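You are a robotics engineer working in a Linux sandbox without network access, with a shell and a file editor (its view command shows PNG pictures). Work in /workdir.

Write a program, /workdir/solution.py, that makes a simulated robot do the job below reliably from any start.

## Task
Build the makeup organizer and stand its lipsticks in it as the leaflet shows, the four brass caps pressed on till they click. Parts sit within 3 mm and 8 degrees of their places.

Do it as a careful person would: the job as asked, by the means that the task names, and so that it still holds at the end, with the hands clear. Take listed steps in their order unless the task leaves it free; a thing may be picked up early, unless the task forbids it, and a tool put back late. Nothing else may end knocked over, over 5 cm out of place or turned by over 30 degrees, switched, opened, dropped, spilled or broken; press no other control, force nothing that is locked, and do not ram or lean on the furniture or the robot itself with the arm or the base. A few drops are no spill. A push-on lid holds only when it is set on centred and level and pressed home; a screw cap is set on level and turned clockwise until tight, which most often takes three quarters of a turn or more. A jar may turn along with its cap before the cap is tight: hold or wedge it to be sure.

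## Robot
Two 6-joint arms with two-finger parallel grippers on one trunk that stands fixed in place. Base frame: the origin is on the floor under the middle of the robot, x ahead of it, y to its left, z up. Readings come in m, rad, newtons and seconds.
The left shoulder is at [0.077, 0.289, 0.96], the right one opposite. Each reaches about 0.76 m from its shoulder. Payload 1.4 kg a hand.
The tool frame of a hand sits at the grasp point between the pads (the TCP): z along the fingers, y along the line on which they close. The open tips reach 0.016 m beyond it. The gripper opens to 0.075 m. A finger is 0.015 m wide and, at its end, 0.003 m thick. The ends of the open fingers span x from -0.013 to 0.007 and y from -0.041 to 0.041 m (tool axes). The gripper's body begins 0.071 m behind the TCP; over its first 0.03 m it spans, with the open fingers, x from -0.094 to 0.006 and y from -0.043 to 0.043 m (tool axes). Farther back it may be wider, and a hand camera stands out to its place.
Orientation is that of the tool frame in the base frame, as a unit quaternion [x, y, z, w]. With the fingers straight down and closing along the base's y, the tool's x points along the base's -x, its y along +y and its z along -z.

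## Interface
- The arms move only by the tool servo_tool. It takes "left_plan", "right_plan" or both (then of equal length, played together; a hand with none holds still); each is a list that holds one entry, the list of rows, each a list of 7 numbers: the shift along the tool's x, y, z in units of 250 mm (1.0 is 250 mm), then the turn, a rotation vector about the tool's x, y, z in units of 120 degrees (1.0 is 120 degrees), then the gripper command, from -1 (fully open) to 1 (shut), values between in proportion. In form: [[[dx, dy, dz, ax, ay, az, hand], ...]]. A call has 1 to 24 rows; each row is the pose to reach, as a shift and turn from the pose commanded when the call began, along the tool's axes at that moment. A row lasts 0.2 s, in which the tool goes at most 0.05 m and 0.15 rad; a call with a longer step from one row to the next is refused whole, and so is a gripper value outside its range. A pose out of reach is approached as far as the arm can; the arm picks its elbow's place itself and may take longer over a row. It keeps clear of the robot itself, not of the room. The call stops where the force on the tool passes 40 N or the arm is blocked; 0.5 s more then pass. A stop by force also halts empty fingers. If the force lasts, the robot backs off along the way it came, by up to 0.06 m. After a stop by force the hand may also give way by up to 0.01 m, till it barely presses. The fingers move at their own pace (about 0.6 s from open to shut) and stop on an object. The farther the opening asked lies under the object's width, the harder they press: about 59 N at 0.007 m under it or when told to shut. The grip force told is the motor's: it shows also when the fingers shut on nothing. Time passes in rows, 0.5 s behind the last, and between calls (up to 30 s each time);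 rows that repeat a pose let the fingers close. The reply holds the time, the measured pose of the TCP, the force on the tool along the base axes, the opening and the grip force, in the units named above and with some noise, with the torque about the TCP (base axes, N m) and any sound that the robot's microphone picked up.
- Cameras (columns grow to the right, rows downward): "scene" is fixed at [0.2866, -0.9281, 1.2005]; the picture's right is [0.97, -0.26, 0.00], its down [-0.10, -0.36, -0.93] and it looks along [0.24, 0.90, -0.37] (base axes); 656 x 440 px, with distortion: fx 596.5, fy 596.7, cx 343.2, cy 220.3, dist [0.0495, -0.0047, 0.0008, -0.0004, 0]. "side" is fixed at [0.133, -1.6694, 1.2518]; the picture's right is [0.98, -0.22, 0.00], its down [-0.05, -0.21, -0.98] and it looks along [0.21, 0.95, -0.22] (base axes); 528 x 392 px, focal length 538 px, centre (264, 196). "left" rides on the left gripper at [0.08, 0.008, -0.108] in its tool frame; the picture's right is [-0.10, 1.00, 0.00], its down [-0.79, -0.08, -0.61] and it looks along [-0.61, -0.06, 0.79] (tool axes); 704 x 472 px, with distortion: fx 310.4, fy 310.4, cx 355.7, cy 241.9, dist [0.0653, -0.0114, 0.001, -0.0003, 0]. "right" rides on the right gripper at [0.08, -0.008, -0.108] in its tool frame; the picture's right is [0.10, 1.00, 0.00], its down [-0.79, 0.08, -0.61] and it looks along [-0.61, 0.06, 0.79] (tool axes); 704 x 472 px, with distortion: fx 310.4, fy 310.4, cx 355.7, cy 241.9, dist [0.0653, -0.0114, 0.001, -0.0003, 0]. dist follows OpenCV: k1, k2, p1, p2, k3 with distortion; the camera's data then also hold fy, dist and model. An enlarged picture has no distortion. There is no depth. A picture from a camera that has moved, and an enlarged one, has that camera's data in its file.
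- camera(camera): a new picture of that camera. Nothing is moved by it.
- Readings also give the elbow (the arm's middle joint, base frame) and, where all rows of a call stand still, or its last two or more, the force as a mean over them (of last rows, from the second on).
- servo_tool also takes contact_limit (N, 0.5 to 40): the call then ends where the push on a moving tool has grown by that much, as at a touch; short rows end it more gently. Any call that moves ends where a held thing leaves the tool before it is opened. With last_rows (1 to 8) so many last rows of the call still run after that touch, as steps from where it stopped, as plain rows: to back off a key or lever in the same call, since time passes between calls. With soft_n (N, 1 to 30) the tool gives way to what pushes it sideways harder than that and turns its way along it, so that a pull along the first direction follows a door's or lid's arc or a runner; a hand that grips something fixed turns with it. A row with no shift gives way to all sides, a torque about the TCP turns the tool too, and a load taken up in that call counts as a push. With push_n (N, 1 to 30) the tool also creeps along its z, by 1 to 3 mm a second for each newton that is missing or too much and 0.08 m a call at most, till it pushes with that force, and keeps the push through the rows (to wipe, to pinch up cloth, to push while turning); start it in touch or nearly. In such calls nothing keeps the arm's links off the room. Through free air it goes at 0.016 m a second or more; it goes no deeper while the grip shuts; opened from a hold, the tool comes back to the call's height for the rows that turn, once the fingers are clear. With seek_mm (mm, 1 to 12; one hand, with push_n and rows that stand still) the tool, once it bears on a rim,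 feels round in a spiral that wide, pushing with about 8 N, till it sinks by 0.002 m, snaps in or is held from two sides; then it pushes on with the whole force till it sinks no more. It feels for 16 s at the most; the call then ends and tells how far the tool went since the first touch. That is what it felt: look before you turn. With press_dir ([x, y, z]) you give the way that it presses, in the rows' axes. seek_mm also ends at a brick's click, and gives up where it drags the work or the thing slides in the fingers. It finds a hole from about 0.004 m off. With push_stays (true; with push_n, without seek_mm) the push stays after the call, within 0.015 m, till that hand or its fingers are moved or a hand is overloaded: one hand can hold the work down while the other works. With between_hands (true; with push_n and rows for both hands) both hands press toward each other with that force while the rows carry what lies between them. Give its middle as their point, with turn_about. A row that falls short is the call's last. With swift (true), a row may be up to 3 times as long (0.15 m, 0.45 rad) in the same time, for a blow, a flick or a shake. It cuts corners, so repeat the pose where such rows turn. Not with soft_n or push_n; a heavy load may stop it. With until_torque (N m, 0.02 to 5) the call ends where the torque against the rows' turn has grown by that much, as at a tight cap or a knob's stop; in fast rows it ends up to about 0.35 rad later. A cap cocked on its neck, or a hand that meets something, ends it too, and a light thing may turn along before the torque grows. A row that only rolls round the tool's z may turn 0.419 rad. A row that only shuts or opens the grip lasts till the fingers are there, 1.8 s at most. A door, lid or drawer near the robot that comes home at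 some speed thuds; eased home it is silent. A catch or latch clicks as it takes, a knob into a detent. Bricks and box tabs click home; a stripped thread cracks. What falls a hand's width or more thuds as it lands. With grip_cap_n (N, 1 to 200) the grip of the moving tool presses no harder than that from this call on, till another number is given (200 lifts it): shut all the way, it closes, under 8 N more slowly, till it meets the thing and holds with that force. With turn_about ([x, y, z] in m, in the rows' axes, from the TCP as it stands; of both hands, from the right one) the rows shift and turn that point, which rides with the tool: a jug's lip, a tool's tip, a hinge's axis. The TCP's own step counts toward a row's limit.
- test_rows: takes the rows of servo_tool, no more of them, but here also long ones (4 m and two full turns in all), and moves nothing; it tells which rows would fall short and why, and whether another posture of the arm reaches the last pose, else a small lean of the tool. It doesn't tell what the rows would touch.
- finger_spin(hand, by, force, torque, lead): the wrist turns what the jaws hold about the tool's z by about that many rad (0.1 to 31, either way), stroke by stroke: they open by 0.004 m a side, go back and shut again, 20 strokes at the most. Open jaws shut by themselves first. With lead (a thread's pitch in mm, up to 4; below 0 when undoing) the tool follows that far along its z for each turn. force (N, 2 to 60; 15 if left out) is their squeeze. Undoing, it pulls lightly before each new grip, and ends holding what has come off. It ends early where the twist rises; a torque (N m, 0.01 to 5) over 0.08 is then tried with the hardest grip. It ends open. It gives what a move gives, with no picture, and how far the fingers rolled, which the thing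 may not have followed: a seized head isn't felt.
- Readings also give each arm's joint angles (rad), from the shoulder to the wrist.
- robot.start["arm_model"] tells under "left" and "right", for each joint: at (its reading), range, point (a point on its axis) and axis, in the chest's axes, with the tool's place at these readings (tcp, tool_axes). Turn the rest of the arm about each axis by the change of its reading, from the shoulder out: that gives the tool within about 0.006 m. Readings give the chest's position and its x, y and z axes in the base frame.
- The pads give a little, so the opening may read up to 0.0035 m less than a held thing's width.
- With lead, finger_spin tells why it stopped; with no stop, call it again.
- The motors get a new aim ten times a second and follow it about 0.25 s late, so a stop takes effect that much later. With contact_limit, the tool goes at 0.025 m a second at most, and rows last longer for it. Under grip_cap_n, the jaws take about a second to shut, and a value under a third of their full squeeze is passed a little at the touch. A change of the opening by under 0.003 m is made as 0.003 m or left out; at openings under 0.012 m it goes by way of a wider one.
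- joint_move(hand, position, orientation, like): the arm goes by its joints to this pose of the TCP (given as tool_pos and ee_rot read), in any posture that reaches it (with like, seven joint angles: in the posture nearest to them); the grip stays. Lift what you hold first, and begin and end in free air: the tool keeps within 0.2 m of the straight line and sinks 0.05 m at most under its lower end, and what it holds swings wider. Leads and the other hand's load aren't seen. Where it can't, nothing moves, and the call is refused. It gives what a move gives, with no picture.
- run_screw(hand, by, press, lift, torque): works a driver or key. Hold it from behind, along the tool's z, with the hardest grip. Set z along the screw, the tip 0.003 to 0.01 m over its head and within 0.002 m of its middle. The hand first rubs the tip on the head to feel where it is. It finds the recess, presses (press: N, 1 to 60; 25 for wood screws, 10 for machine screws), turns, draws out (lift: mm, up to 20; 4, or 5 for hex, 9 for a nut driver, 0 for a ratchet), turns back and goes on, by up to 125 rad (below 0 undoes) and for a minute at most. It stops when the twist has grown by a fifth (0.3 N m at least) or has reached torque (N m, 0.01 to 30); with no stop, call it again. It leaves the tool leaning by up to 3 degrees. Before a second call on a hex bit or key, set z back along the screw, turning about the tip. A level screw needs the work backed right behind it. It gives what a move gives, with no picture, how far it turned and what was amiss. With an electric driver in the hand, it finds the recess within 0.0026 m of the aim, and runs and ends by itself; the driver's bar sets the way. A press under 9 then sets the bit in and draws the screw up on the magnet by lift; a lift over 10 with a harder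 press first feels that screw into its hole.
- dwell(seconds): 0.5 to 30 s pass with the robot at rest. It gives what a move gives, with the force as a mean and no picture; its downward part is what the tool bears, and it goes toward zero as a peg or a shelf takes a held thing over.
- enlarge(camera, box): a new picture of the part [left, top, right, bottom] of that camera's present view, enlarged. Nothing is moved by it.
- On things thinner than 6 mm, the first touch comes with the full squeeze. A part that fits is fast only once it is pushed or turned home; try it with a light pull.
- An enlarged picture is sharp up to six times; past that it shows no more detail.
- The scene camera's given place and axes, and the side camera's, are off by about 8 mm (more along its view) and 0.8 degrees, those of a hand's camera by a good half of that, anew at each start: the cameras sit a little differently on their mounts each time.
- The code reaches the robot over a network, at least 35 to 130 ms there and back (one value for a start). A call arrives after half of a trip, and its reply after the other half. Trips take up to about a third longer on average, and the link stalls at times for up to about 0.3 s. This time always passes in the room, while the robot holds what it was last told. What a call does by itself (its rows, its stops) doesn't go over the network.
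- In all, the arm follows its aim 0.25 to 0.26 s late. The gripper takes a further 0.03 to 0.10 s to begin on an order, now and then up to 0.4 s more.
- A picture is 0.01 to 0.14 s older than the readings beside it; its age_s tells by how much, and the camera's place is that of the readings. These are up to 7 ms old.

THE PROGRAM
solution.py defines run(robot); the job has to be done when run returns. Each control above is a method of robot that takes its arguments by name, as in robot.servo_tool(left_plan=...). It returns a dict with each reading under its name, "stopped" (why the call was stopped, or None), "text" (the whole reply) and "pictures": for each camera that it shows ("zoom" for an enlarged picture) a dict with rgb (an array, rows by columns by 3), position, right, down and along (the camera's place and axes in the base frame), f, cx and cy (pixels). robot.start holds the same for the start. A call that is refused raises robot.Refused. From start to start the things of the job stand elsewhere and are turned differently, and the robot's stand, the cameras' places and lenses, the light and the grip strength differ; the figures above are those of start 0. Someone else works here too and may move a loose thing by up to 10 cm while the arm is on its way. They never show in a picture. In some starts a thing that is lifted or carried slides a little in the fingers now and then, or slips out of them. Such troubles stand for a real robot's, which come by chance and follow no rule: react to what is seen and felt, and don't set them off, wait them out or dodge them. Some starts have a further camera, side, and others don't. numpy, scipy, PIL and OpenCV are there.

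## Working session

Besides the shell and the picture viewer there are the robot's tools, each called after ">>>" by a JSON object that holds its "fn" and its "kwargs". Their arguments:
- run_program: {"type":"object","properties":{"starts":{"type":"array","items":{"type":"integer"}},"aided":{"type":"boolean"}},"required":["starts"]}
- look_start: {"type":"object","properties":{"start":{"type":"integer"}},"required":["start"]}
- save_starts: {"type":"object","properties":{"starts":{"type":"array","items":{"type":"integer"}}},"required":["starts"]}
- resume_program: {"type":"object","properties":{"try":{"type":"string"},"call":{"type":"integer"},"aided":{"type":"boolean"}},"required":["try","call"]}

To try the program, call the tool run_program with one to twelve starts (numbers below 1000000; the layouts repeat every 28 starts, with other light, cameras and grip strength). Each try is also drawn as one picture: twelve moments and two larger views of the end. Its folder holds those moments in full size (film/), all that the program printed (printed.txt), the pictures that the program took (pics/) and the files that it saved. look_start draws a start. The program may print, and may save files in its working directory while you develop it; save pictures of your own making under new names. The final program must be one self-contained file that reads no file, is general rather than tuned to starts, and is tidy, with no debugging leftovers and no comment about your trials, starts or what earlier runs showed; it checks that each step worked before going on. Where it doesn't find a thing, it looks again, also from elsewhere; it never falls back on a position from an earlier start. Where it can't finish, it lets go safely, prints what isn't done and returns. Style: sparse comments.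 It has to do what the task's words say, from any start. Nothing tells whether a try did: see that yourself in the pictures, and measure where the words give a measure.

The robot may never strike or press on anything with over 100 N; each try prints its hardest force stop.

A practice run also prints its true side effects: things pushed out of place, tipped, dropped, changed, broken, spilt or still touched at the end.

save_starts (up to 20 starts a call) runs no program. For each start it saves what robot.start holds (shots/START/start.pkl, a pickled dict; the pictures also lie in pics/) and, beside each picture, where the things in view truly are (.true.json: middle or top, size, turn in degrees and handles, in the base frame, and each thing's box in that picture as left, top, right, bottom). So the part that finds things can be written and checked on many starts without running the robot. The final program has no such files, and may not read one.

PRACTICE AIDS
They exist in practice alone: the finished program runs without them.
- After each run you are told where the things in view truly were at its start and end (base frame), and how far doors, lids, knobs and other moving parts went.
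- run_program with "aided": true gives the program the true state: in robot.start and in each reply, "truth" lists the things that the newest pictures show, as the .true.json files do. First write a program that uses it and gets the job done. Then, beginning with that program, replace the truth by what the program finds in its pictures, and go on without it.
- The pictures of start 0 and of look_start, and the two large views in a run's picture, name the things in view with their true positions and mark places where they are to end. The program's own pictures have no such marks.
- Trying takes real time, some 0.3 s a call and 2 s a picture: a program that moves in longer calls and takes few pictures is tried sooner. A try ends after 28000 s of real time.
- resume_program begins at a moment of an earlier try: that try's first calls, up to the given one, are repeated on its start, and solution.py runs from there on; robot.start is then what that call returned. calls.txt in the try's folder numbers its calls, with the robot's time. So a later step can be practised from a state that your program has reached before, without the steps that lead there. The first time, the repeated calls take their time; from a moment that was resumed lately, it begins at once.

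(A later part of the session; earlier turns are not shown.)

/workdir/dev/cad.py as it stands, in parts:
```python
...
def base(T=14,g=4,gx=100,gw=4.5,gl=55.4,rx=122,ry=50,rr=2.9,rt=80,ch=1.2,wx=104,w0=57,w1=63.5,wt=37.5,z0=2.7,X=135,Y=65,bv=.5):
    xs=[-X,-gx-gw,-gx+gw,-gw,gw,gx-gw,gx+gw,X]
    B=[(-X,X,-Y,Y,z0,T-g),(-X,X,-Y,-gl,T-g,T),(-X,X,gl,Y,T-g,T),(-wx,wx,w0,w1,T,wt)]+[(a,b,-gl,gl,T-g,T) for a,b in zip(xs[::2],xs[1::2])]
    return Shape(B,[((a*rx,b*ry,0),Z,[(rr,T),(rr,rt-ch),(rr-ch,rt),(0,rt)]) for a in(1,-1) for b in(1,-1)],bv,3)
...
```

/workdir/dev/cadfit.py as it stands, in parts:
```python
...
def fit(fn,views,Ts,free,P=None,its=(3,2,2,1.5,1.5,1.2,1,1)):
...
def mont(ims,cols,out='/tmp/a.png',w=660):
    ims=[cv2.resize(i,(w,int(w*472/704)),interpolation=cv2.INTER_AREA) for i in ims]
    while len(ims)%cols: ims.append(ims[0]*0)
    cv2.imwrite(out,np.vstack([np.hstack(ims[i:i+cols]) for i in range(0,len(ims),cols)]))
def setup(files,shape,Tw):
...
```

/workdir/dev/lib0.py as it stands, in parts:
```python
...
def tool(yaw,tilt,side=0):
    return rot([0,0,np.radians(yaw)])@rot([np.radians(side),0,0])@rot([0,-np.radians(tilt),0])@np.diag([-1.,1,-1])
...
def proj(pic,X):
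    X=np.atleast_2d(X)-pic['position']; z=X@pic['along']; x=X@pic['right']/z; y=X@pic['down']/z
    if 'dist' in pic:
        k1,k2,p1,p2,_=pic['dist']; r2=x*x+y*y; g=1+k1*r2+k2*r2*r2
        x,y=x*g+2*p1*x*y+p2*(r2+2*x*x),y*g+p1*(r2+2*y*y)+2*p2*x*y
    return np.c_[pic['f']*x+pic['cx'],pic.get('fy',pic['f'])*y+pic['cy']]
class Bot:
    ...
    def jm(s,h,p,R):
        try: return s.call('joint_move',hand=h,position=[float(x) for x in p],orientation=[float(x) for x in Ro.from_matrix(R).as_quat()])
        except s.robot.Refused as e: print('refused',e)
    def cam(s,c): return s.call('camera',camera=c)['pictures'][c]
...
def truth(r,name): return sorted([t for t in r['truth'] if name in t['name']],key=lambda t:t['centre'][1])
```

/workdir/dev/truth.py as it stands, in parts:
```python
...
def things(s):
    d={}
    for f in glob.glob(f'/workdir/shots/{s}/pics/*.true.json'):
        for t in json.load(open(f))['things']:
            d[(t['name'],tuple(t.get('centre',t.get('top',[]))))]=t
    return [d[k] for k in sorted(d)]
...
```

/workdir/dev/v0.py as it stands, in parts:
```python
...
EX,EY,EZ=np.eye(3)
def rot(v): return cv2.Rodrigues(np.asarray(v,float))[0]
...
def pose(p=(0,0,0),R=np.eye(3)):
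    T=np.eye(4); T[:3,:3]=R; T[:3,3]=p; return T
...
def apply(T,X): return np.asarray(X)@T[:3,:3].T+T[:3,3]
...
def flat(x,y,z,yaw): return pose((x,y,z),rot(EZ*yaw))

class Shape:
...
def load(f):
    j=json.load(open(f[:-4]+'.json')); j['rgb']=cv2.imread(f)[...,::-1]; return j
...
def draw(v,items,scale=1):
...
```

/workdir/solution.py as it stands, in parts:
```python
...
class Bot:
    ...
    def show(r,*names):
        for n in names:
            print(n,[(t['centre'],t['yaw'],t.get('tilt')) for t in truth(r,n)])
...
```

View /tmp/m.png

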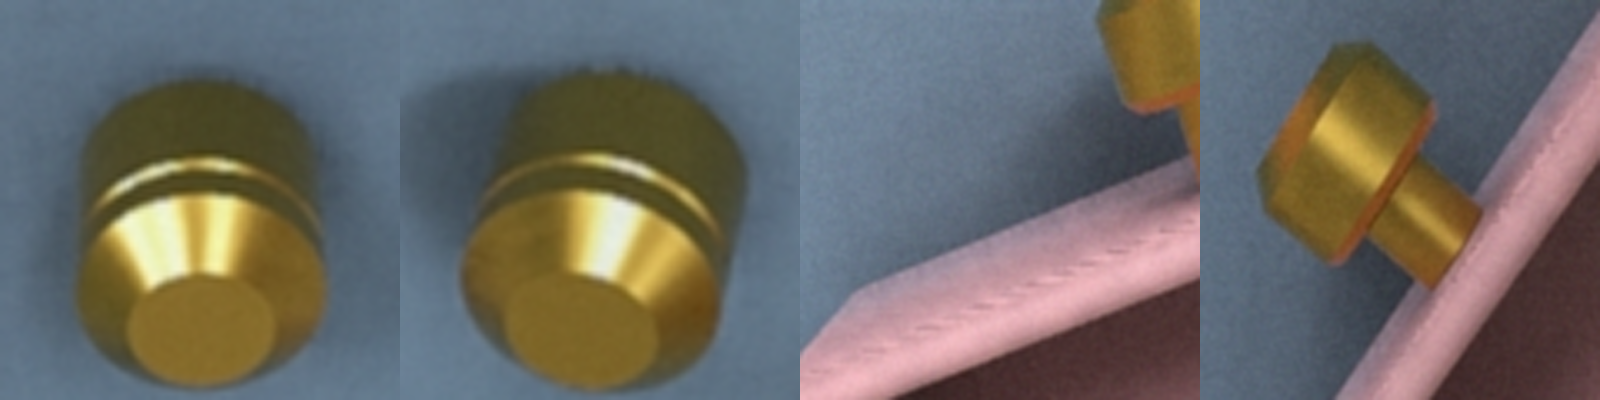

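```bash
cd /workdir; cat >> dev/cad.py <<'EOF'

def drawer(a=45,y0=-46,y1=62,h=47,w=2.5,kz=24,kr=8,kl=7,sr=4,sl=9,ch=2,bv=1.2):
    B=[(-a,a,y0,y1,0,2),(-a,a,y0,y0+w,0,h),(-a,a,y1-w,y1,0,h),(-a,-a+w,y0,y1,0,h),(a-w,a,y0,y1,0,h)]
    return Shape(B,[((0,y0,kz),(np.pi/2,0,0),[(sr,0),(sr,sl),(kr,sl),(kr,-y0*0+sl+kl-ch),(kr-ch,sl+kl),(0,sl+kl)])],bv,2)
def cup(r=25,b=1.5,ri=22,h=75): return Shape([],[(Z,Z,[(0,0),(r-b,0),(r,b),(r,h),(ri,h),(ri,4),(0,4)])])
def lip(r=10.2,b=1,c=1.2,z0=24,z1=29,rb=10.5,h=76): return Shape([],[(Z,Z,[(0,0),(r-b,0),(r,b),(r,z0),(rb,z0+.3),(rb,z1),(r,z1+.3),(r,h-c),(r-c,h),(0,h)])])
def cap(r=7,z=11,rt=4,h=14): return Shape([],[(Z,Z,[(3.2,0),(r,0),(r,z),(rt,h),(0,h)])])
EOF
cat > /tmp/f.py <<'EOF'
import sys; sys.path.insert(0,'/workdir/dev')
from cadfit import *
import v0
ims=[]
def go(fn,groups,free,n=2):
    vs=[];Ts=[]
    for Tw,fs in groups:
        a,b=setup(fs,fn(),Tw); vs+=a;Ts+=b
    z=[i for i,v in enumerate(vs) if v.f>400]; vs=[vs[i] for i in z]; Ts=[Ts[i] for i in z]
    P=fit(fn,vs,Ts,free,its=(5,4,3,2,2,1.5,1,1))
    ims.extend(draw(v,[(fn(**P),T)]) for v,T in list(zip(vs,Ts))[:n])
p='005_start0/pics/'; q='005_start28/pics/'
go(cad.drawer,[(flat(.457,.236,.74,124*DEG),[p+'019_left',p+'020_zoom']),(flat(.47,.469,.74,-10*DEG),[p+'023_left',p+'024_zoom',p+'027_left',p+'028_zoom']),(flat(.47,.469,.74,-10*DEG),[q+'023_left',q+'024_zoom',q+'028_left',q+'029_zoom'])],['y0','y1','w','kz','kr','kl','sr','sl','bv'],3)
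go(cad.cup,[(flat(.612,-.446,.74,0),['006_start0/pics/036_right','006_start0/pics/037_zoom'])],['b','ri'],1)
go(cad.lip,[(flat(.43,.079,.74,0),[p+'049_right',p+'051_zoom'])],['r','c','z0','z1'],1)
mont(ims,3,w=640)
EOF
OMP_NUM_THREADS=1 python3 /tmp/f.py | grep -v pics/
```

```text
y0=-46.36(0.70) y1=61.82(0.70) w=3.52(0.04) kz=22.85(0.10) kr=7.76(0.04) kl=8.06(0.05) sr=3.88(0.04) sl=7.46(0.05) bv=6.40(0.09)
[(0.84, 0.35), (0.81, 0.42), (0.73, 0.48), (0.78, 0.52), (0.71, 0.55)]
b=0.00(0.21) ri=21.85(0.05)
[(0.9, 0.35)]
r=9.91(0.04) c=-0.13(0.05) z0=23.33(0.13) z1=28.96(0.11)
[(0.96, 0.62)]
```

View /tmp/a.png

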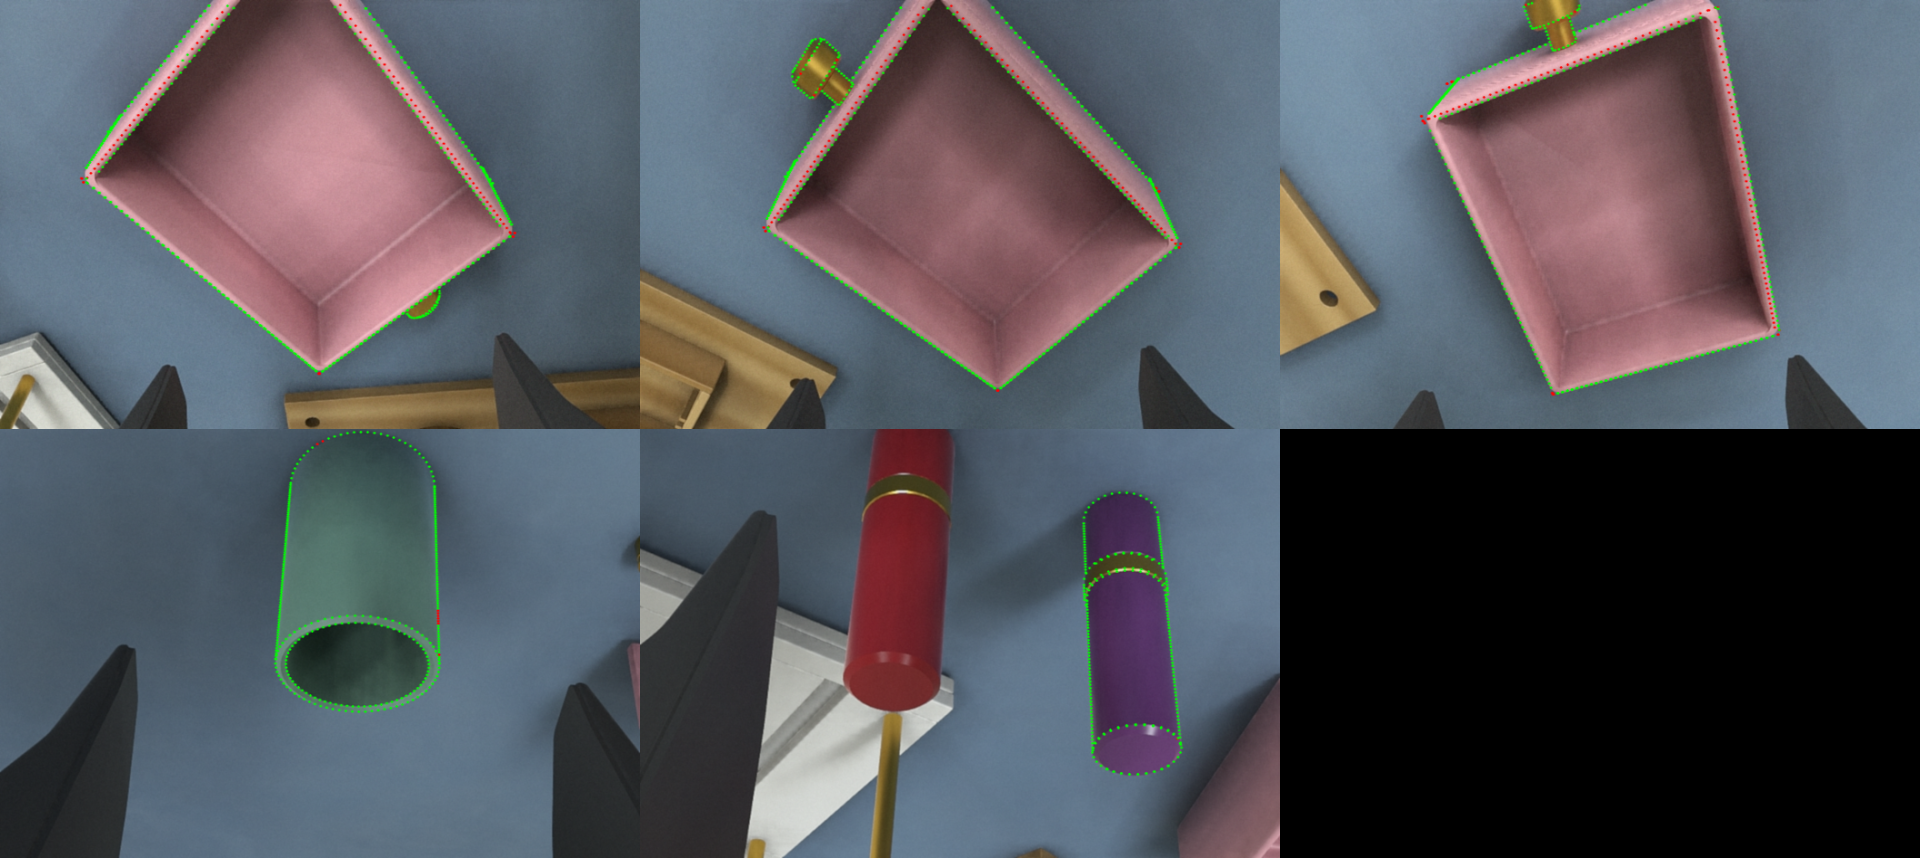

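View /workdir/runs/008_start10/pics/002_scene.png

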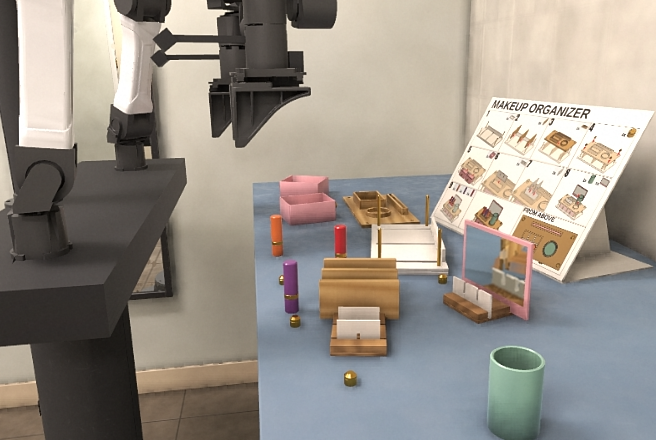

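```bash
cd /workdir; cat > /tmp/f.py <<'EOF'
import sys; sys.path.insert(0,'/workdir/dev')
from v0 import *; from lib0 import proj
from scipy.optimize import least_squares
for f,U in(('runs/008_start10/pics/002_scene.png',[(495,97),(654,111),(561,281),(433,222)]),('shots/0/pics/000_scene.png',[(467,93),(617,133),(511,305),(398,211)])):
    j=load(f); j={k:np.array(v) if isinstance(v,list) else v for k,v in j.items()}
    def res(p):
        T=flat(p[0],p[1],.742,p[2])@pose(R=rot(EX*-p[3])); W,H=p[4]/2,p[5]
        return (proj(j,apply(T,[(-W,0,H),(W,0,H),(W,0,0),(-W,0,0)]))-U).ravel()
    r=least_squares(res,[.8,0,-1.5,.5,.35,.3]); print(r.x,r.x[2:4]/DEG,r.fun.round(1))
EOF
python3 /tmp/f.py
cat > /tmp/e.py <<'EOF'
def run(robot):
    b=Bot(robot); base=truth(robot.start,'base')[0]['centre']
    h='right'
    b.jm(h,[.47,base[1]-.12,1.0],tool(25,30))
    pic=b.cam(h)
EOF
python3 - <<'EOF'
import cv2,numpy as np
# saturated red/purple/orange triplets on the leaflet: crop around purple spots in scene pictures
ims=[]
for s in range(40):
    im=cv2.imread(f'/workdir/shots/{s}/pics/000_scene.png'); f=im.astype(float)
    import json
    m=((f[...,0]>f[...,1]*1.12+3)&(f[...,2]>f[...,1]*1.12+3)&(f[...,0]>f[...,2]*(.55 if s==4 else .8))).astype(np.uint8)
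    for t in json.load(open(f'/workdir/shots/{s}/pics/000_scene.true.json'))['things']:
        if any(k in t['name'] for k in('lipstick','drawer')): l,tp,r,b=t['box']; m[max(tp-3,0):b+3,max(l-3,0):r+3]=0
    g=cv2.GaussianBlur(m*np.minimum(f[...,0]-f[...,1],f[...,2]-f[...,1]),(0,0),1.5); y,x=np.unravel_index(g.argmax(),g.shape)
    c=cv2.getRectSubPix(im,(60,60),(float(x),float(y))); c=cv2.resize(c,(190,190),interpolation=cv2.INTER_CUBIC); cv2.putText(c,str(s),(3,15),0,.5,(0,255,255),1); ims.append(c)
cv2.imwrite('/tmp/m.png',np.vstack([np.hstack(ims[i:i+10]) for i in range(0,40,10)]))
EOF
```

```text
[ 0.7728 -0.058  -1.3237  0.5106  0.3922  0.3024] [-75.8433  29.2551] [ 1.   0.1 -0.8 -0.1  0.7  0.6 -0.9 -0.7]
[ 0.7294 -0.0084 -1.4925  0.5302  0.4173  0.2912] [-85.5118  30.3783] [ 0.1 -2.8 -0.   2.   0.1 -1.  -0.2  1.4]Traceback (most recent call last):
  File "<stdin>", line 9, in <module>
KeyError: 'box'
```

View /tmp/m.png

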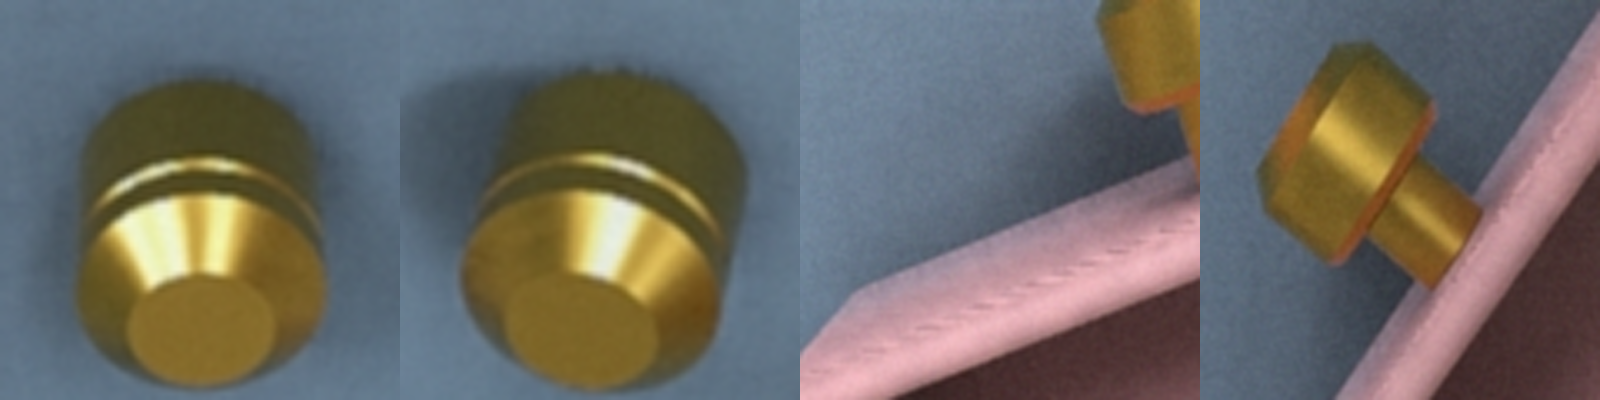

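```bash
mkdir -p /workdir/dev/src; cd /workdir/dev/src; df -h /workdir | tail -1
cat > a_geometry.py <<'EOF'
"""Builds the makeup organizer of the leaflet and stands the lipsticks in it.

One Kalman filter holds the errors of the arms and cameras and the poses of all things. It is fed by fitting the
things' edges to the pictures. Grasps, regrasps and paths are planned on that model, and each step is checked in it.
"""
import itertools

import cv2
import numpy as np
from scipy.spatial import ConvexHull
from scipy.spatial.transform import Rotation

MM, DEG = 1e-3, np.pi / 180
EX, EY, EZ = np.eye(3)
I4 = np.eye(4)
TABLE = 0.74
RANDOM = np.random.default_rng(0)


class Trouble(Exception):
    """A step went wrong; it may be tried again after a fresh look."""


# ---------------------------------------------------------------- rigid motions

def unit(v):
    return v / np.maximum(np.linalg.norm(v, axis=-1, keepdims=True), 1e-12)


def skew(v):
    return (np.asarray(v, float) @ np.array([[0, 0, 0, 0, 0, -1, 0, 1, 0], [0, 0, 1, 0, 0, 0, -1, 0, 0],
                                             [0, -1, 0, 1, 0, 0, 0, 0, 0]])).reshape(np.shape(v) + (3,))


def pose(p=(0, 0, 0), R=np.eye(3)):
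    T = np.zeros(np.broadcast_shapes(np.shape(p)[:-1], np.shape(R)[:-2]) + (4, 4))
    T[..., :3, :3], T[..., :3, 3], T[..., 3, 3] = R, p, 1
    return T


def turn(v):
    K, a = skew(v), np.linalg.norm(v, axis=-1)[..., None, None] + 1e-12
    return pose(R=np.eye(3) + np.sin(a) / a * K + (1 - np.cos(a)) / a ** 2 * K @ K)


def spin(angle):
    return turn(np.multiply.outer(angle, EZ))


def mm(x, y, z):
    return pose(np.array([x, y, z]) * MM)


def step(d):
    """The motion of a small twist: shift, then rotation vector."""
    return pose(d[..., :3] + np.cross(d[..., 3:], d[..., :3]) / 2, turn(d[..., 3:])[..., :3, :3])


def twist(T):
    w = Rotation.from_matrix(T[..., :3, :3]).as_rotvec()
    return np.concatenate([T[..., :3, 3], w], -1)


def inv(T):
    R = np.swapaxes(T[..., :3, :3], -1, -2)
    return pose(-(R @ T[..., :3, 3:])[..., 0], R)


def apply(T, X):
    """Points X (m, 3) under one pose or a stack of poses."""
    return X @ np.swapaxes(T[..., :3, :3], -1, -2) + (T[..., None, :3, 3] if np.ndim(X) > 1 else T[..., :3, 3])


def adjoint(T):
    A = np.zeros((6, 6))
    A[:3, :3] = A[3:, 3:] = T[:3, :3]
    A[:3, 3:] = skew(T[:3, 3]) @ T[:3, :3]
    return A


def heading(T):
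    return np.arctan2(T[..., 1, 0], T[..., 0, 0])


def wrap(angle):
    return (angle + np.pi) % (2 * np.pi) - np.pi


def thin(count, most):
    return np.unique(np.linspace(0, count - 1, min(count, most)).astype(int))


EOF
cat > b_shapes.py <<'EOF'
# ---------------------------------------------------------------- shapes (sizes in mm)

# Log red/green and blue/green against the table's, their spreads, and the range of log brightness.
COLOURS = {
    'table': (0, 0, .08, .08, -1.0, .5),
    'white': (.27, -.27, .09, .10, -.1, 1.5),
    'wood': (.58, -.80, .13, .22, -.9, .9),
    'gold': (.45, -1.3, .17, .33, -1.0, 1.0),
    'pink': (.62, -.13, .14, .11, -.7, .9),
    'green': (-.03, -.30, .10, .09, -1.0, .8),
    'red': (1.6, .0, .40, .25, -1.6, .4),
    'purple': (.85, .50, .25, .25, -1.5, .4),
    'orange': (1.05, -.80, .20, .25, -.9, .8),
    'dark': (.25, -.22, .20, .20, -3.0, -.45),
}
NAMES = list(COLOURS)


def segment(a, b, pitch):
    n = max(2, int(np.linalg.norm(b - a) / pitch + .6))
    return a + (np.arange(n)[:, None] + .5) / n * (b - a)


class Shape:
    """Boxes, convex hulls and turned profiles, with their edges as rows: point, tangent, two normals, id, colour."""

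    def __init__(self, colour, boxes=(), lathes=(), hulls=(), lines=(), bevel=.5, pitch=2.):
        self.colour, self.bevel, self.pitch, self.rows = colour, bevel * MM, pitch * MM, []
        self.boxes = np.array(boxes, float).reshape(-1, 3, 2) * MM
        self.lathes = [(T, np.array(profile, float) * MM, tint) for T, profile, tint in lathes]
        self.corners = [np.array(list(itertools.product(*b))) for b in self.boxes] + [np.array(h) * MM for h in hulls]
        faces = [np.unique(ConvexHull(c).equations.round(6), axis=0) for c in self.corners]
        most = max([len(f) for f in faces], default=1)
        self.planes = np.array([np.resize(f, (most, 4)) for f in faces]).reshape(-1, most, 4)
        for box in self.boxes:
            self.add_box(box)
        for T, profile, tint in self.lathes:
            self.add_circles(T, profile, tint)
        for a, b, n1, n2 in lines:
            a, b = np.array(a) * MM, np.array(b) * MM
            self.add(segment(a, b, self.pitch), unit(b - a), n1, n2, colour)
        self.edges = np.vstack(self.rows or [np.zeros((0, 14))])
        cloud = [self.edges[:, :3]]
        for c in self.corners[len(self.boxes):]:
            cloud += [c] + [segment(a, b, 4 * MM) for a, b in itertools.combinations(c, 2)]
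        for T, profile, _ in self.lathes:
            ring = spin(np.arange(12) * 30 * DEG)[:, :3, 0] * profile[:, 0].max()
            cloud += [apply(T, ring + EZ * h) for h in np.arange(profile[:, 1].min(), profile[:, 1].max(), 6 * MM)]
        cloud = np.vstack(cloud)
        self.low, self.high = cloud.min(0), cloud.max(0)
        self.centre, self.radius = (self.low + self.high) / 2, np.linalg.norm(self.high - self.low) / 2
        self.hull = cloud[ConvexHull(cloud).vertices]
        cell = np.clip(self.radius / 8, 3 * MM, 9 * MM)
        self.cloud = np.vstack([self.hull[thin(len(self.hull), 40)],
                                cloud[np.unique(np.round(cloud / cell), axis=0, return_index=True)[1]]])

    def add(self, P, tangent, n1, n2, colour):
        tail = [len(self.rows), NAMES.index(colour)]
        self.rows.append(np.hstack([P] + [np.broadcast_to(x, (len(P), np.shape(x)[-1])) for x in (tangent, n1, n2, tail)]))

    def add_box(self, box):
        for k, si, sj in itertools.product(range(3), (0, 1), (0, 1)):
            i, j = (k + 1) % 3, (k + 2) % 3
            ends = np.zeros((2, 3))
            ends[:, k], ends[:, i], ends[:, j] = box[k], box[i, si], box[j, sj]
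            P, u, v = segment(*ends, self.pitch), np.eye(3)[i] * (2 * si - 1), np.eye(3)[j] * (2 * sj - 1)
            beside = (P[:, None] + .2 * MM * np.array([u - v, v - u, u + v]))[:, :, None]
            buried = ((beside > self.boxes[..., 0]) & (beside < self.boxes[..., 1])).all(3).any((1, 2))
            self.add(P[~buried], np.eye(3)[k], u, v, self.colour)

    def add_circles(self, T, profile, colour):
        normals, R = unit(np.diff(profile, axis=0)[:, ::-1] * [1, -1]), T[:3, :3].T
        for k, (r, h) in enumerate(profile):
            if r > 0:
                n = 20 if r < 5 * MM else 36 if r < 15 * MM else 72
                out = spin(np.arange(n) * 2 * np.pi / n)[:, :3, 0]
                n1, n2 = (out * a + EZ * b for a, b in normals[np.clip([k - 1, k], 0, len(normals) - 1)])
                self.add(apply(T, out * r + EZ * h), np.cross(EZ, out) @ R, n1 @ R, n2 @ R, colour)

    def outline(self, eye):
        """The edges that show from the eye: point, tangent, outward normal (zero on creases), id, colour."""
        E = self.edges
        front = np.einsum('ikj,ij->ik', E[:, 6:12].reshape(-1, 2, 3), eye - E[:, :3]) > 0
        E, rim = E[front.any(1)], (front[:, :1] ^ front[:, 1:])[front.any(1)]
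        both = E[:, 6:9] + E[:, 9:12]
        out = unit(np.cross(E[:, 3:6], eye - E[:, :3]))
        out *= np.sign((out * both).sum(1, keepdims=True))
        rounded = self.bevel * (np.where(rim, out, unit(both)) - both) * (E[:, 12:13] < 12 * len(self.boxes))
        rows = [np.hstack([E[:, :3] + rounded, E[:, 3:6], out * rim, E[:, 12:]])]
        for T, profile, colour in self.lathes:
            e = apply(inv(T), eye)
            for (r0, h0), (r1, h1) in zip(profile, profile[1:]):
                c = (r0 + (e[2] - h0) * (r1 - r0) / (h1 - h0)) / np.hypot(e[0], e[1]) if h1 > h0 + MM else 1
                for a in np.arctan2(e[1], e[0]) + np.arccos(c) * np.array([1, -1]) if abs(c) < 1 else ():
                    u = np.array([np.cos(a), np.sin(a), 0])
                    A, B = apply(T, np.array([u * r0 + EZ * h0, u * r1 + EZ * h1]))
                    P = segment(A, B, 1.2 * MM)
                    tail = [*unit(B - A), *T[:3, :3] @ u, len(self.rows) + len(rows), NAMES.index(colour)]
                    rows.append(np.hstack([P, np.tile(tail, (len(P), 1))]))
        return np.vstack(rows)

    def hides(self, eye, X, grow=0.):
        """Which of the points X lie behind this shape."""
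        d = X - eye
        far = 1 - (MM + 2 * grow) / np.linalg.norm(d, axis=1)
        with np.errstate(all='ignore'):
            slope = np.tensordot(d, self.planes[..., :3], (1, 2))
            t = -(self.planes[..., :3] @ eye + self.planes[..., 3] + self.bevel * .45 + .05 * MM - grow) / slope
            enter, leave = np.where(slope < 0, t, 0).max(2), np.where(slope >= 0, t, 9).min(2)
            hit = ((enter < leave) & (enter > 0) & (enter < far[:, None])).any(1)
            for T, profile, _ in self.lathes:
                e, u = apply(inv(T), eye), d @ T[:3, :3]
                for (r0, h0), (r1, h1) in zip(profile, profile[1:]):
                    if h0 == h1:
                        t = (h0 - e[2]) / u[:, 2]
                        r = np.hypot(e[0] + t * u[:, 0], e[1] + t * u[:, 1])
                        hit |= (t > 0) & (t < far) & (r > min(r0, r1)) & (r < max(r0, r1) - .1 * MM + grow)
                        continue
                    k = (r1 - r0) / (h1 - h0)
                    r, w = r0 + (grow - .1 * MM) * np.sign(h1 - h0) + k * (e[2] - h0), k * u[:, 2]
                    a, b, c = u[:, 0] ** 2 + u[:, 1] ** 2 - w * w, u[:, :2] @ e[:2] - r * w, e[:2] @ e[:2] - r * r
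                    for t in (-b + np.sqrt(b * b - a * c) * np.array([[1], [-1]])) / a:
                        h = e[2] + t * u[:, 2]
                        hit |= (t > 0) & (t < far) & (h > min(h0, h1)) & (h < max(h0, h1))
        return hit

    def outside(self, X):
        """Distance of the points from the bounding box."""
        return np.linalg.norm(np.maximum(np.maximum(self.low - X, X - self.high), 0), axis=-1)

    def distance(self, X):
        d = (np.tensordot(X, self.planes[..., :3], (1, 2)) + self.planes[..., 3]).max(2).min(1, initial=1.)
        for T, profile, _ in self.lathes:
            P, h = apply(inv(T), X), profile[:, 1]
            radial = np.hypot(P[:, 0], P[:, 1]) - profile[:, 0].max()
            d = np.minimum(d, np.maximum(radial, abs(P[:, 2] - (h.max() + h.min()) / 2) - np.ptp(h) / 2))
        return d

    def solids(self):
        """Corner points of each convex piece."""
        ring = spin(np.arange(12) * 30 * DEG)[:, :3, 0]
        return self.corners + [apply(T, np.vstack([ring * r + EZ * h for r, h in p])) for T, p, _ in self.lathes]


def slotted(x0, x1, y, floor, top, slots):
    xs = [x0] + [x + s * half for x, half in slots for s in (-1, 1)] + [x1]
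    return [(a, b, -y, y, floor, top) for a, b in zip(xs[::2], xs[1::2])]


def fence(x, y, a, b, wall_x, wall_y, z0, z1):
    return [(x - a - wall_x, x + a + wall_x, y - b - wall_y, y - b, z0, z1), (x - a - wall_x, x - a, y - b, y + b, z0, z1),
            (x - a - wall_x, x + a + wall_x, y + b, y + b + wall_y, z0, z1), (x + a, x + a + wall_x, y - b, y + b, z0, z1)]


def lipstick_shape(colour):
    return Shape(colour, lathes=[(I4, [(0, 0), (10, 0), (10, 23.5)], colour), (I4, [(10.3, 23.5), (10.3, 29)], 'gold'),
                                 (I4, [(10, 29), (10, 75.5), (9.4, 76), (0, 76)], colour)])


def finger_shape(side):
    """A finger about its inner face, in the tool's axes."""
    def at(x, y, z):
        return x, y * side, z
    inner, outer, back = -EY * side, EY * side, EX
    main = [at(3, 0, 16), at(3, 3, 16), at(-11, 0, 16), at(-11, 3, 16), at(6, 0, -58), at(6, 29, -58),
            at(-70, 0, -58), at(-70, 12, -58)]
    heel = [at(-48, 0, -32), at(-48, 6, -32), at(-95, 0, -50), at(-95, 0, -71), at(-95, 12, -71), at(6, 0, -71),
            at(6, 29, -71), at(6, 29, -58), at(6, 0, -58)]
    lines = [(at(-12.6, 0, 13.0), at(-42.0, 0, -24.0), inner, unit(np.array([-.78, 0, .62]))),
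             (at(3.2, 4.2, 12), at(4.5, 12.5, -16), back, unit(outer + .3 * EZ))]
    return Shape('dark', hulls=[main, heel], lines=lines, bevel=0)


# A part's frame is under its middle; x runs to the right as seen from the organizer's front, y to its back.
RODS = [(x, y) for y in (50, -50) for x in (122, -122)]
GROOVES = (100, 0, -100)
BASE = Shape('white', [(-135, 135, -65, 65, 2.7, 10), (-135, 135, -65, -55.4, 10, 14), (-135, 135, 55.4, 65, 10, 14),
                       (-104, 104, 57, 63.5, 14, 37.5)] + slotted(-135, 135, 55.4, 10, 14, [(x, 4.5) for x in GROOVES[::-1]]),
             [(mm(x, y, 0), [(2.9, 14), (2.9, 78.8), (1.7, 80), (0, 80)], 'gold') for x, y in RODS])
DECK = Shape('wood', [(-135, 135, -65, 65, 0, 8)] + fence(-42, -14, 41.9, 27.4, 4.1, 4.1, 8, 30)
             + fence(0, 46, 70.7, 2.9, 4.1, 5.2, 8, 24)
             + [(x, x + 2.8, y, y + 2.2, 8, 29.3) for x in (-83.9, -2.9) for y in (-18.1, -12.1)],
             [(mm(x, y, 0), [(3.6, 8.01), (3.6, 8)], 'wood') for x, y in RODS]
             + [(mm(58, -12, 0), [(29.4, 8), (29.4, 17.6), (25.7, 17.6), (25.7, 8)], 'wood')])
WALL = Shape('wood', [(-4, 4, -55, 55, 0, 56)], pitch=1.5)
LONG = Shape('white', [(-41.5, 41.5, -1.5, 1.5, 0, 17)] + slotted(-41.5, 41.5, 1.5, 17, 34, [(-14.4, 1.8), (14.4, 1.8)]),
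             bevel=.2, pitch=1.)
SHORT = Shape('white', [(-1.5, 1.5, -27, 27, 17, 34), (-1.5, 1.5, -27, -1.8, 0, 17), (-1.5, 1.5, 1.8, 27, 0, 17)],
              bevel=.2, pitch=1.)
MIRROR = Shape('pink', [(-70, 70, -2.5, 2.5, 0, 110)], pitch=1.5)
DRAWER = Shape('pink', [(-45, 45, -46.5, 61.7, 0, 2)] + fence(0, 7.6, 42.2, 51.3, 2.8, 2.8, 2, 47),
               [(mm(0, -46.5, 23) @ turn(EX * 90 * DEG), [(3.9, 0), (3.9, 7.5), (7.8, 7.5), (7.8, 13.5), (5.8, 15.5), (0, 15.5)],
                 'gold')], bevel=1.)
CUP = Shape('green', lathes=[(I4, [(0, 0), (25, 0), (25, 75), (22, 75), (22, 4), (0, 4)], 'green')])
CAP = Shape('gold', lathes=[(I4, [(3.2, 0), (7, 0), (7, 11), (4, 14), (0, 14)], 'gold')])
WALL_RACK = Shape('wood', [(-20, 190, -35, 35, 0, 5)]
                  + slotted(-20, 190, 35, 5, 14.3, [(0, 5), (45, 5), (90, 5), (130, 2.3), (170, 2.3)]))
MIRROR_RACK = Shape('wood', [(-20, 60, -40, 40, 0, 5)] + slotted(-20, 60, 40, 5, 14.3, [(0, 2.3), (40, 3.4)]))
LEAFLET = Shape('white', [(-200, 200, 0, 3, 0, 300)], pitch=5.)
FINGERS = {side: finger_shape(side) for side in (1, -1)}
PALM = Shape('dark', hulls=[list(itertools.product(*box)) for box in (
    ((-94, 8), (-48, 48), (-84, -71)), ((-78, -10), (-34, 34), (-170, -84)), ((-10, 98), (-18, 18), (-131, -106)))], bevel=0)
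PEDESTAL = Shape('dark', [(-100, 140, -400, 400, 860, 920)], pitch=10.)


EOF
cat > c_vision.py <<'EOF'
# ---------------------------------------------------------------- pictures

class View:
    """An undistorted picture, with its colours taken relative to the table's."""

    def __init__(self, picture, camera):
        self.camera, self.f, self.c = camera, picture['f'], np.array([picture['cx'], picture['cy']]) - .5
        image = picture['rgb'].astype(np.float32)
        self.h, self.w = image.shape[:2]
        self.valid = np.ones((self.h, self.w), np.uint8)
        if 'dist' in picture:
            given, plain = (np.array([[self.f, 0, self.c[0]], [0, fy, self.c[1]], [0, 0, 1]]) for fy in (picture['fy'], self.f))
            x, y = cv2.initUndistortRectifyMap(given, np.array(picture['dist'], float), None, plain, (self.w, self.h), cv2.CV_32FC1)
            image = cv2.remap(image, x, y, cv2.INTER_CUBIC, borderMode=cv2.BORDER_REPLICATE).clip(0, 255)
            self.valid &= (x > 0) & (y > 0) & (x < self.w - 1) & (y < self.h - 1)
        self.valid = cv2.erode(self.valid, np.ones((7, 7), np.uint8), borderValue=0)
        self.image, self.maps = cv2.GaussianBlur(image, (0, 0), .7), {}

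    def project(self, C):
        return self.f * C[..., :2] / np.maximum(C[..., 2:], MM) + self.c

    def at(self, chart, u):
        """The chart's values at the pixels u; zero outside the picture."""
        x, y = np.moveaxis(np.rint(u).clip(-1, 2000).astype(int), -1, 0)
        inside = (x >= 0) & (y >= 0) & (x < self.w) & (y < self.h)
        values = chart[y * inside, x * inside]
        values[~inside] = 0
        return values

    def ground(self, u, height):
        """Where the rays of the pixels u meet a level plane."""
        T = self.camera.pose()
        rays = np.c_[(u - self.c) / self.f, np.ones(len(u))] @ T[:3, :3].T
        return T[:3, 3] + rays * ((height - T[2, 3]) / np.minimum(rays[:, 2:], -.05))

    def like(self, colour):
        if 'hue' not in self.maps:
            r, g, b = cv2.split(np.log((self.image + 8) / (self.camera.table_colour + 8)).astype(np.float32))
            self.maps['hue'] = r - g, b - g, (r + g + b) / 3
        if colour not in self.maps:
            (r, b, light), (r0, b0, sr, sb, low, high) = self.maps['hue'], COLOURS[colour]
            d = ((r - r0) / sr) ** 2 + ((b - b0) / sb) ** 2 + (np.maximum(np.maximum(low - light, light - high), 0) / .08) ** 2
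            self.maps[colour] = 1 / (1 + (d / 5) ** 3)
        return self.maps[colour]

    def response(self, colour, blur):
        """Blurred maps of edge direction (as doubled angle) and of the way out of a colour."""
        if 'edges' not in self.maps:
            gx, gy = (cv2.Sobel(np.log(self.image + 25), cv2.CV_32F, *d) / 8 for d in ((1, 0), (0, 1)))
            xx, xy, yy = (cv2.transform(a * b, np.ones((1, 3))) for a, b in ((gx, gx), (gx, gy), (gy, gy)))
            scale = np.clip((np.sqrt(xx + yy) - .012) / .05, 0, 1) * self.valid / (xx + yy + 1e-9) / 4
            self.maps['edges'] = [(xx - yy) * scale, 2 * xy * scale]
        if (colour, blur) not in self.maps:
            way_out = [cv2.Sobel(self.like(colour), cv2.CV_32F, *d) / -8 for d in ((1, 0), (0, 1))]
            self.maps[colour, blur] = cv2.GaussianBlur(cv2.merge(self.maps['edges'] + way_out), (0, 0), blur)
        return self.maps[colour, blur]

    def match(self, u, normal, rim, colours, sigma):
        """Offset along the normal and weight of the likeliest edge near each pixel."""
        reach = int(3 * sigma + 2)
        offsets = np.arange(-reach - 2, reach + 3)
        line = (u[:, None] + offsets[:, None] * normal[:, None]).astype(np.float32)
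        along = (normal[:, None, ::-1] * [-1.5, 1.5]).astype(np.float32)
        profile = sum(cv2.remap(self.image, line + k * along, None, cv2.INTER_LINEAR, borderMode=cv2.BORDER_REPLICATE)
                      for k in (-1, 0, 1)) / 3
        slope = np.linalg.norm(profile[:, 2:] - profile[:, :-2], axis=2)
        a, b, c = slope[:, :-2], slope[:, 1:-1], slope[:, 2:]
        peak = (b > a) & (b >= c)
        offsets = offsets[2:-2] + peak * .5 * (a - c) / np.minimum(a - 2 * b + c, -1e-6)
        strength = peak * b / (np.linalg.norm(profile[:, 2:-2], axis=2) + 40)
        weight = np.clip((strength - .02) / .06, 0, 1) * (1 + np.minimum(strength, .3)) / 1.2
        for colour in set(colours[rim]):
            own = rim & (colours == colour)
            inside = cv2.remap(self.like(NAMES[colour]), line[own], None, cv2.INTER_LINEAR)
            weight[own] *= .25 + .75 * np.maximum(inside[:, :-4], inside[:, 1:-3])
        weight *= np.exp(-.5 * (offsets / sigma) ** 2)
        best = np.arange(len(u)), weight.argmax(1)
        return offsets[best], np.minimum(weight[best], 1)

    def cover(self, items, grow):
        """Mask of the pixels that the given shapes take up."""
        mask, back = np.zeros((self.h, self.w), np.uint8), inv(self.camera.pose())
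        for shape, T in items:
            for corners in shape.solids():
                C = apply(back @ T, corners)
                if C[:, 2].min() > .01:
                    cv2.fillConvexPoly(mask, cv2.convexHull(self.project(C).astype(np.int32)), 1)
        return cv2.dilate(mask, np.ones((2 * grow + 1,) * 2, np.uint8))


# ---------------------------------------------------------------- the estimate of where everything is

class Frame:
    """A pose relative to a parent frame, with six error terms in the filter."""

    def __init__(self, belief, parent=None, T=I4, sigma=0.):
        self.belief, self.parent, self.index, self.joint = belief, parent, len(belief.T), I4
        self.dims = slice(6 * self.index, 6 * self.index + 6)
        belief.T, belief.P = np.concatenate([belief.T, [T]]), np.pad(belief.P, (0, 6))
        self.blur(sigma)

    @property
    def local(self):
        return self.belief.T[self.index]

    def pose(self):
        return (self.parent.pose() if self.parent else I4) @ self.local @ self.joint

    def jacobian(self):
        """How the error terms move this frame, as a twist in the world."""
        J = self.parent.jacobian() if self.parent else np.zeros((6, len(self.belief.P)))
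        J[:, self.dims] = adjoint(self.pose() @ inv(self.joint))
        return J

    def relative(self, other):
        """Pose in another frame (None: the world) and its Jacobian, as a twist in this frame."""
        T = self.pose()
        J = self.jacobian() - (other.jacobian() if other else 0)
        return (inv(other.pose()) if other else I4) @ T, adjoint(inv(T)) @ J

    def blur(self, sigma, axes=I4):
        """Adds doubt: mm and degrees along the given axes of this frame."""
        A = adjoint(axes) * (np.broadcast_to(sigma, 6) * np.repeat([MM, DEG], 3))
        self.belief.P[self.dims, self.dims] += A @ A.T

    def put(self, parent, T, sigma, axes=I4):
        """Forgets the past: the frame is at T in the parent."""
        self.parent, self.belief.T[self.index] = parent, T
        self.belief.P[self.dims] = self.belief.P[:, self.dims] = 0
        self.blur(sigma, axes)

    def attach(self, parent):
        """Changes the parent and keeps what is known of the pose."""
        T, J = self.relative(parent)
        P = self.belief.P
        P[self.dims] = J @ P
        P[:, self.dims] = P @ J.T
        self.parent, self.belief.T[self.index] = parent, T

    def spread(self, other, axes=I4):
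        """Standard deviations (mm, degrees) of the pose relative to another frame."""
        J = adjoint(inv(axes)) @ self.relative(other)[1]
        return np.sqrt(np.diag(J @ self.belief.P @ J.T)) / np.repeat([MM, DEG], 3)


class Belief:
    def __init__(self):
        self.T, self.P = np.zeros((0, 4, 4)), np.zeros((0, 0))

    def save(self):
        return self.T.copy(), self.P.copy()

    def restore(self, saved):
        self.T, self.P = saved[0].copy(), saved[1].copy()

    def observe(self, H, error, sigma):
        PH = self.P @ H.T
        gain = PH @ np.linalg.inv(H @ PH + np.diag(np.square(sigma)))
        self.T = self.T @ step((gain @ error).reshape(-1, 6))
        self.P -= gain @ PH.T
        self.P = (self.P + self.P.T) / 2


class Fit:
    """Fits the edges of some bodies to a picture and updates the belief if they match."""

    def __init__(self, view, bodies, blockers):
        self.view, self.bodies, self.blockers, self.belief = view, bodies, blockers, view.camera.belief
        self.quality, self.count = 0., 0

    def sample(self):
        view, rows = self.view, []
        eye, back = view.camera.pose()[:3, 3], inv(view.camera.pose())
        others, balls = self.blockers()
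        for k, body in enumerate(self.bodies):
            T = body.pose()
            E = body.shape.outline(apply(inv(T), eye))
            C = apply(back @ T, E[:, :3])
            u = view.project(C)
            keep = (C[:, 2] > .02) & (view.at(view.valid, u) > 0) & (np.linalg.norm(np.cross(unit(C), E[:, 3:6] @ (back @ T)[:3, :3].T), axis=1) > .25)
            cell = np.round(u[keep] / 4) @ [1, 1e3] + E[keep, 9] * 1e6
            E = E[keep][np.sort(np.unique(cell, return_index=True)[1])]
            E = E[thin(len(E), 700)]
            E = E[~body.shape.hides(apply(inv(T), eye), E[:, :3])]
            E = E[~hidden(eye, apply(T, E[:, :3]), [o for o in others if o[0] is not body], balls)]
            rows.append(np.c_[E, np.full(len(E), k)])
        E = np.vstack(rows)
        self.E, self.owner, self.colours = E, E[:, 11].astype(int), E[:, 10].astype(int)
        self.rim, self.count = E[:, 6:9].any(1), len(E)
        self.edge = np.unique(E[:, 9] + 1000 * E[:, 11], return_inverse=True)[1]

    def linearise(self):
        """Pixels and normals of the samples, and how the bodies' twists move the pixels."""
        view, E = self.view, self.E
        X, H = zip(*(body.relative(view.camera) for body in self.bodies))
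        X = np.array(X)[self.owner]
        R = X[:, :3, :3]
        C = np.einsum('nij,nj->ni', R, E[:, :3]) + X[:, :3, 3]
        D = (R[:, :2] - C[:, :2, None] / C[:, 2:, None] * R[:, 2:]) * (view.f / C[:, 2:, None])
        normal = unit(np.einsum('nij,nj->ni', D, E[:, 3:6]))[:, ::-1] * [1, -1]
        normal[np.einsum('nij,nj,ni->n', D, E[:, 6:9], normal) < 0] *= -1
        full = np.zeros((len(E), 2, len(self.bodies), 6))
        full[np.arange(len(E)), :, self.owner] = np.concatenate([D, np.cross(E[:, None, :3], D)], 2)
        self.u, self.normal, self.depth = view.project(C), normal, C[:, 2]
        return full.reshape(len(E), 2, -1), np.vstack(H)

    def search(self):
        """Draws poses from the belief, keeps the best and narrows in; gives the error terms of the winner."""
        D, H = self.linearise()
        value, vector = np.linalg.eigh(H @ self.belief.P @ H.T)
        value, vector = value[value > 1e-11], vector[:, value > 1e-11]
        pick = thin(self.count, 160)
        D, u, n = D[pick] @ (vector * np.sqrt(value)), self.u[pick], self.normal[pick]
        _, pixels, axes = np.linalg.svd(np.einsum('nik,ni->nk', D, n) / np.sqrt(len(u)), full_matrices=False)
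        if pixels[0] < 1.2:
            return np.zeros(len(H.T))
        D, pixels = (D @ axes.T)[..., :8], pixels[:8]
        signs = np.c_[n[:, 0] ** 2 - n[:, 1] ** 2, 2 * n[:, 0] * n[:, 1], n * self.rim[pick, None]].astype(np.float32)
        best, width = np.zeros((1, len(pixels))), np.full(len(pixels), 1.3)
        for blur in [b for b in (12, 6, 3) if b < pixels[0] / 2] + [1.5]:
            Z = np.vstack([best, best[np.arange(900) % len(best)] + RANDOM.normal(size=(900, len(pixels))) * width])
            at = u + np.tensordot(Z, D, (1, 2))
            score = 0
            for colour in set(self.colours[pick]):
                own = self.colours[pick] == colour
                score = score + np.einsum('hnk,nk->h', self.view.at(self.view.response(NAMES[colour], blur), at[:, own]), signs[own])
            score = score * 2.5 * blur / len(u) - .004 * (Z ** 2).sum(1)
            best, width = Z[np.argsort(-score)[:10]], np.minimum(.7, .8 * blur / (pixels + 1e-9))
        return self.belief.P @ H.T @ (vector / np.sqrt(value)) @ (best[0] @ axes[:8])

    def run(self, least=.45, search=True):
        """True if the bodies were found, False if not, None if too little of them can show."""
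        belief = self.belief
        start = belief.T
        self.sample()
        if self.count < 14:
            return None
        delta = self.search() if search else np.zeros(len(belief.P))
        for k, sigma in enumerate((3, 2.5, 2, 1.5, 1.2, 1, 1)):
            belief.T = start @ step(delta.reshape(-1, 6))
            if k in (0, 3):
                self.sample()
                if self.count < 14:
                    belief.T = start
                    return None
            D, H = self.linearise()
            scale = self.view.f * MM / self.depth
            offset, weight = self.view.match(self.u, self.normal, self.rim, self.colours, sigma * max(1, np.median(scale) / 5))
            # The samples of one edge share the error of the model.
            shared = np.bincount(self.edge, weight)[self.edge] / 2 * (.25 ** 2 + (.1 * scale) ** 2)
            J = np.einsum('nik,ni->nk', D, self.normal)
            JW = J.T * (weight / (shared + .5 ** 2))
            A, PH = JW @ J, belief.P @ H.T
            gain = PH @ np.linalg.inv(np.eye(len(A)) + A @ H @ PH)
            delta = gain @ (JW @ offset + A @ H @ delta)
        self.weight = weight
        self.quality = np.average(weight, weights=.3 + self.rim)
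        if self.quality < least:
            belief.T = start
            return False
        belief.T = start @ step(delta.reshape(-1, 6))
        belief.P = belief.P - gain @ A @ PH.T
        belief.P = (belief.P + belief.P.T) / 2
        return True


def hidden(eye, X, others, balls):
    """Which points lie behind the other things (owner, shape, pose, margin) or the balls (centre, radius)."""
    rays, lengths = unit(X - eye), np.linalg.norm(X - eye, axis=1)

    def passes(centres, radii):
        along = rays @ (centres - eye).T
        return (((centres - eye) ** 2).sum(1) - along ** 2 < radii ** 2) & (along > 0) & (along - radii < lengths[:, None])

    hit = passes(balls[:, :3], balls[:, 3])[:, np.linalg.norm(balls[:, :3] - eye, axis=1) > balls[:, 3]].any(1)
    near = passes(np.array([apply(T, s.centre) for _, s, T, _ in others]), np.array([s.radius + m for _, s, _, m in others]))
    for (_, shape, T, margin), maybe in zip(others, near.T):
        maybe = maybe & ~hit
        if maybe.any():
            hit[maybe] = shape.hides(apply(inv(T), eye), apply(inv(T), X[maybe]), margin)
    return hit


EOF
cd /workdir; cat dev/src/[abc]_*.py > /tmp/core.py; cd /tmp; time python3 -c "
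from core import *
for n in 'BASE DECK WALL LONG SHORT MIRROR DRAWER CUP CAP WALL_RACK LEAFLET PALM'.split():
    s=globals()[n]; print(n,len(s.edges),len(s.cloud),len(s.hull),s.planes.shape)
s=FINGERS[1]; print(len(s.cloud),s.planes.shape)
"
```

```text
/dev/vda        252G  1.9G   80G   3% /
BASE 1694 467 74 (8, 6, 4)
DECK 2064 420 37 (13, 6, 4)
WALL 460 112 24 (1, 6, 4)
LONG 628 76 24 (4, 6, 4)
SHORT 438 74 24 (3, 6, 4)
MIRROR 676 80 24 (1, 6, 4)
DRAWER 834 162 60 (5, 6, 4)
CUP 288 268 144 (0, 1, 4)
CAP 112 92 92 (0, 1, 4)
WALL_RACK 1044 233 24 (7, 6, 4)
LEAFLET 568 178 24 (1, 6, 4)
PALM 0 586 16 (3, 6, 4)
200 (2, 9, 4)
real	0m1.101s
user	0m1.008s
sys	0m0.124s
```

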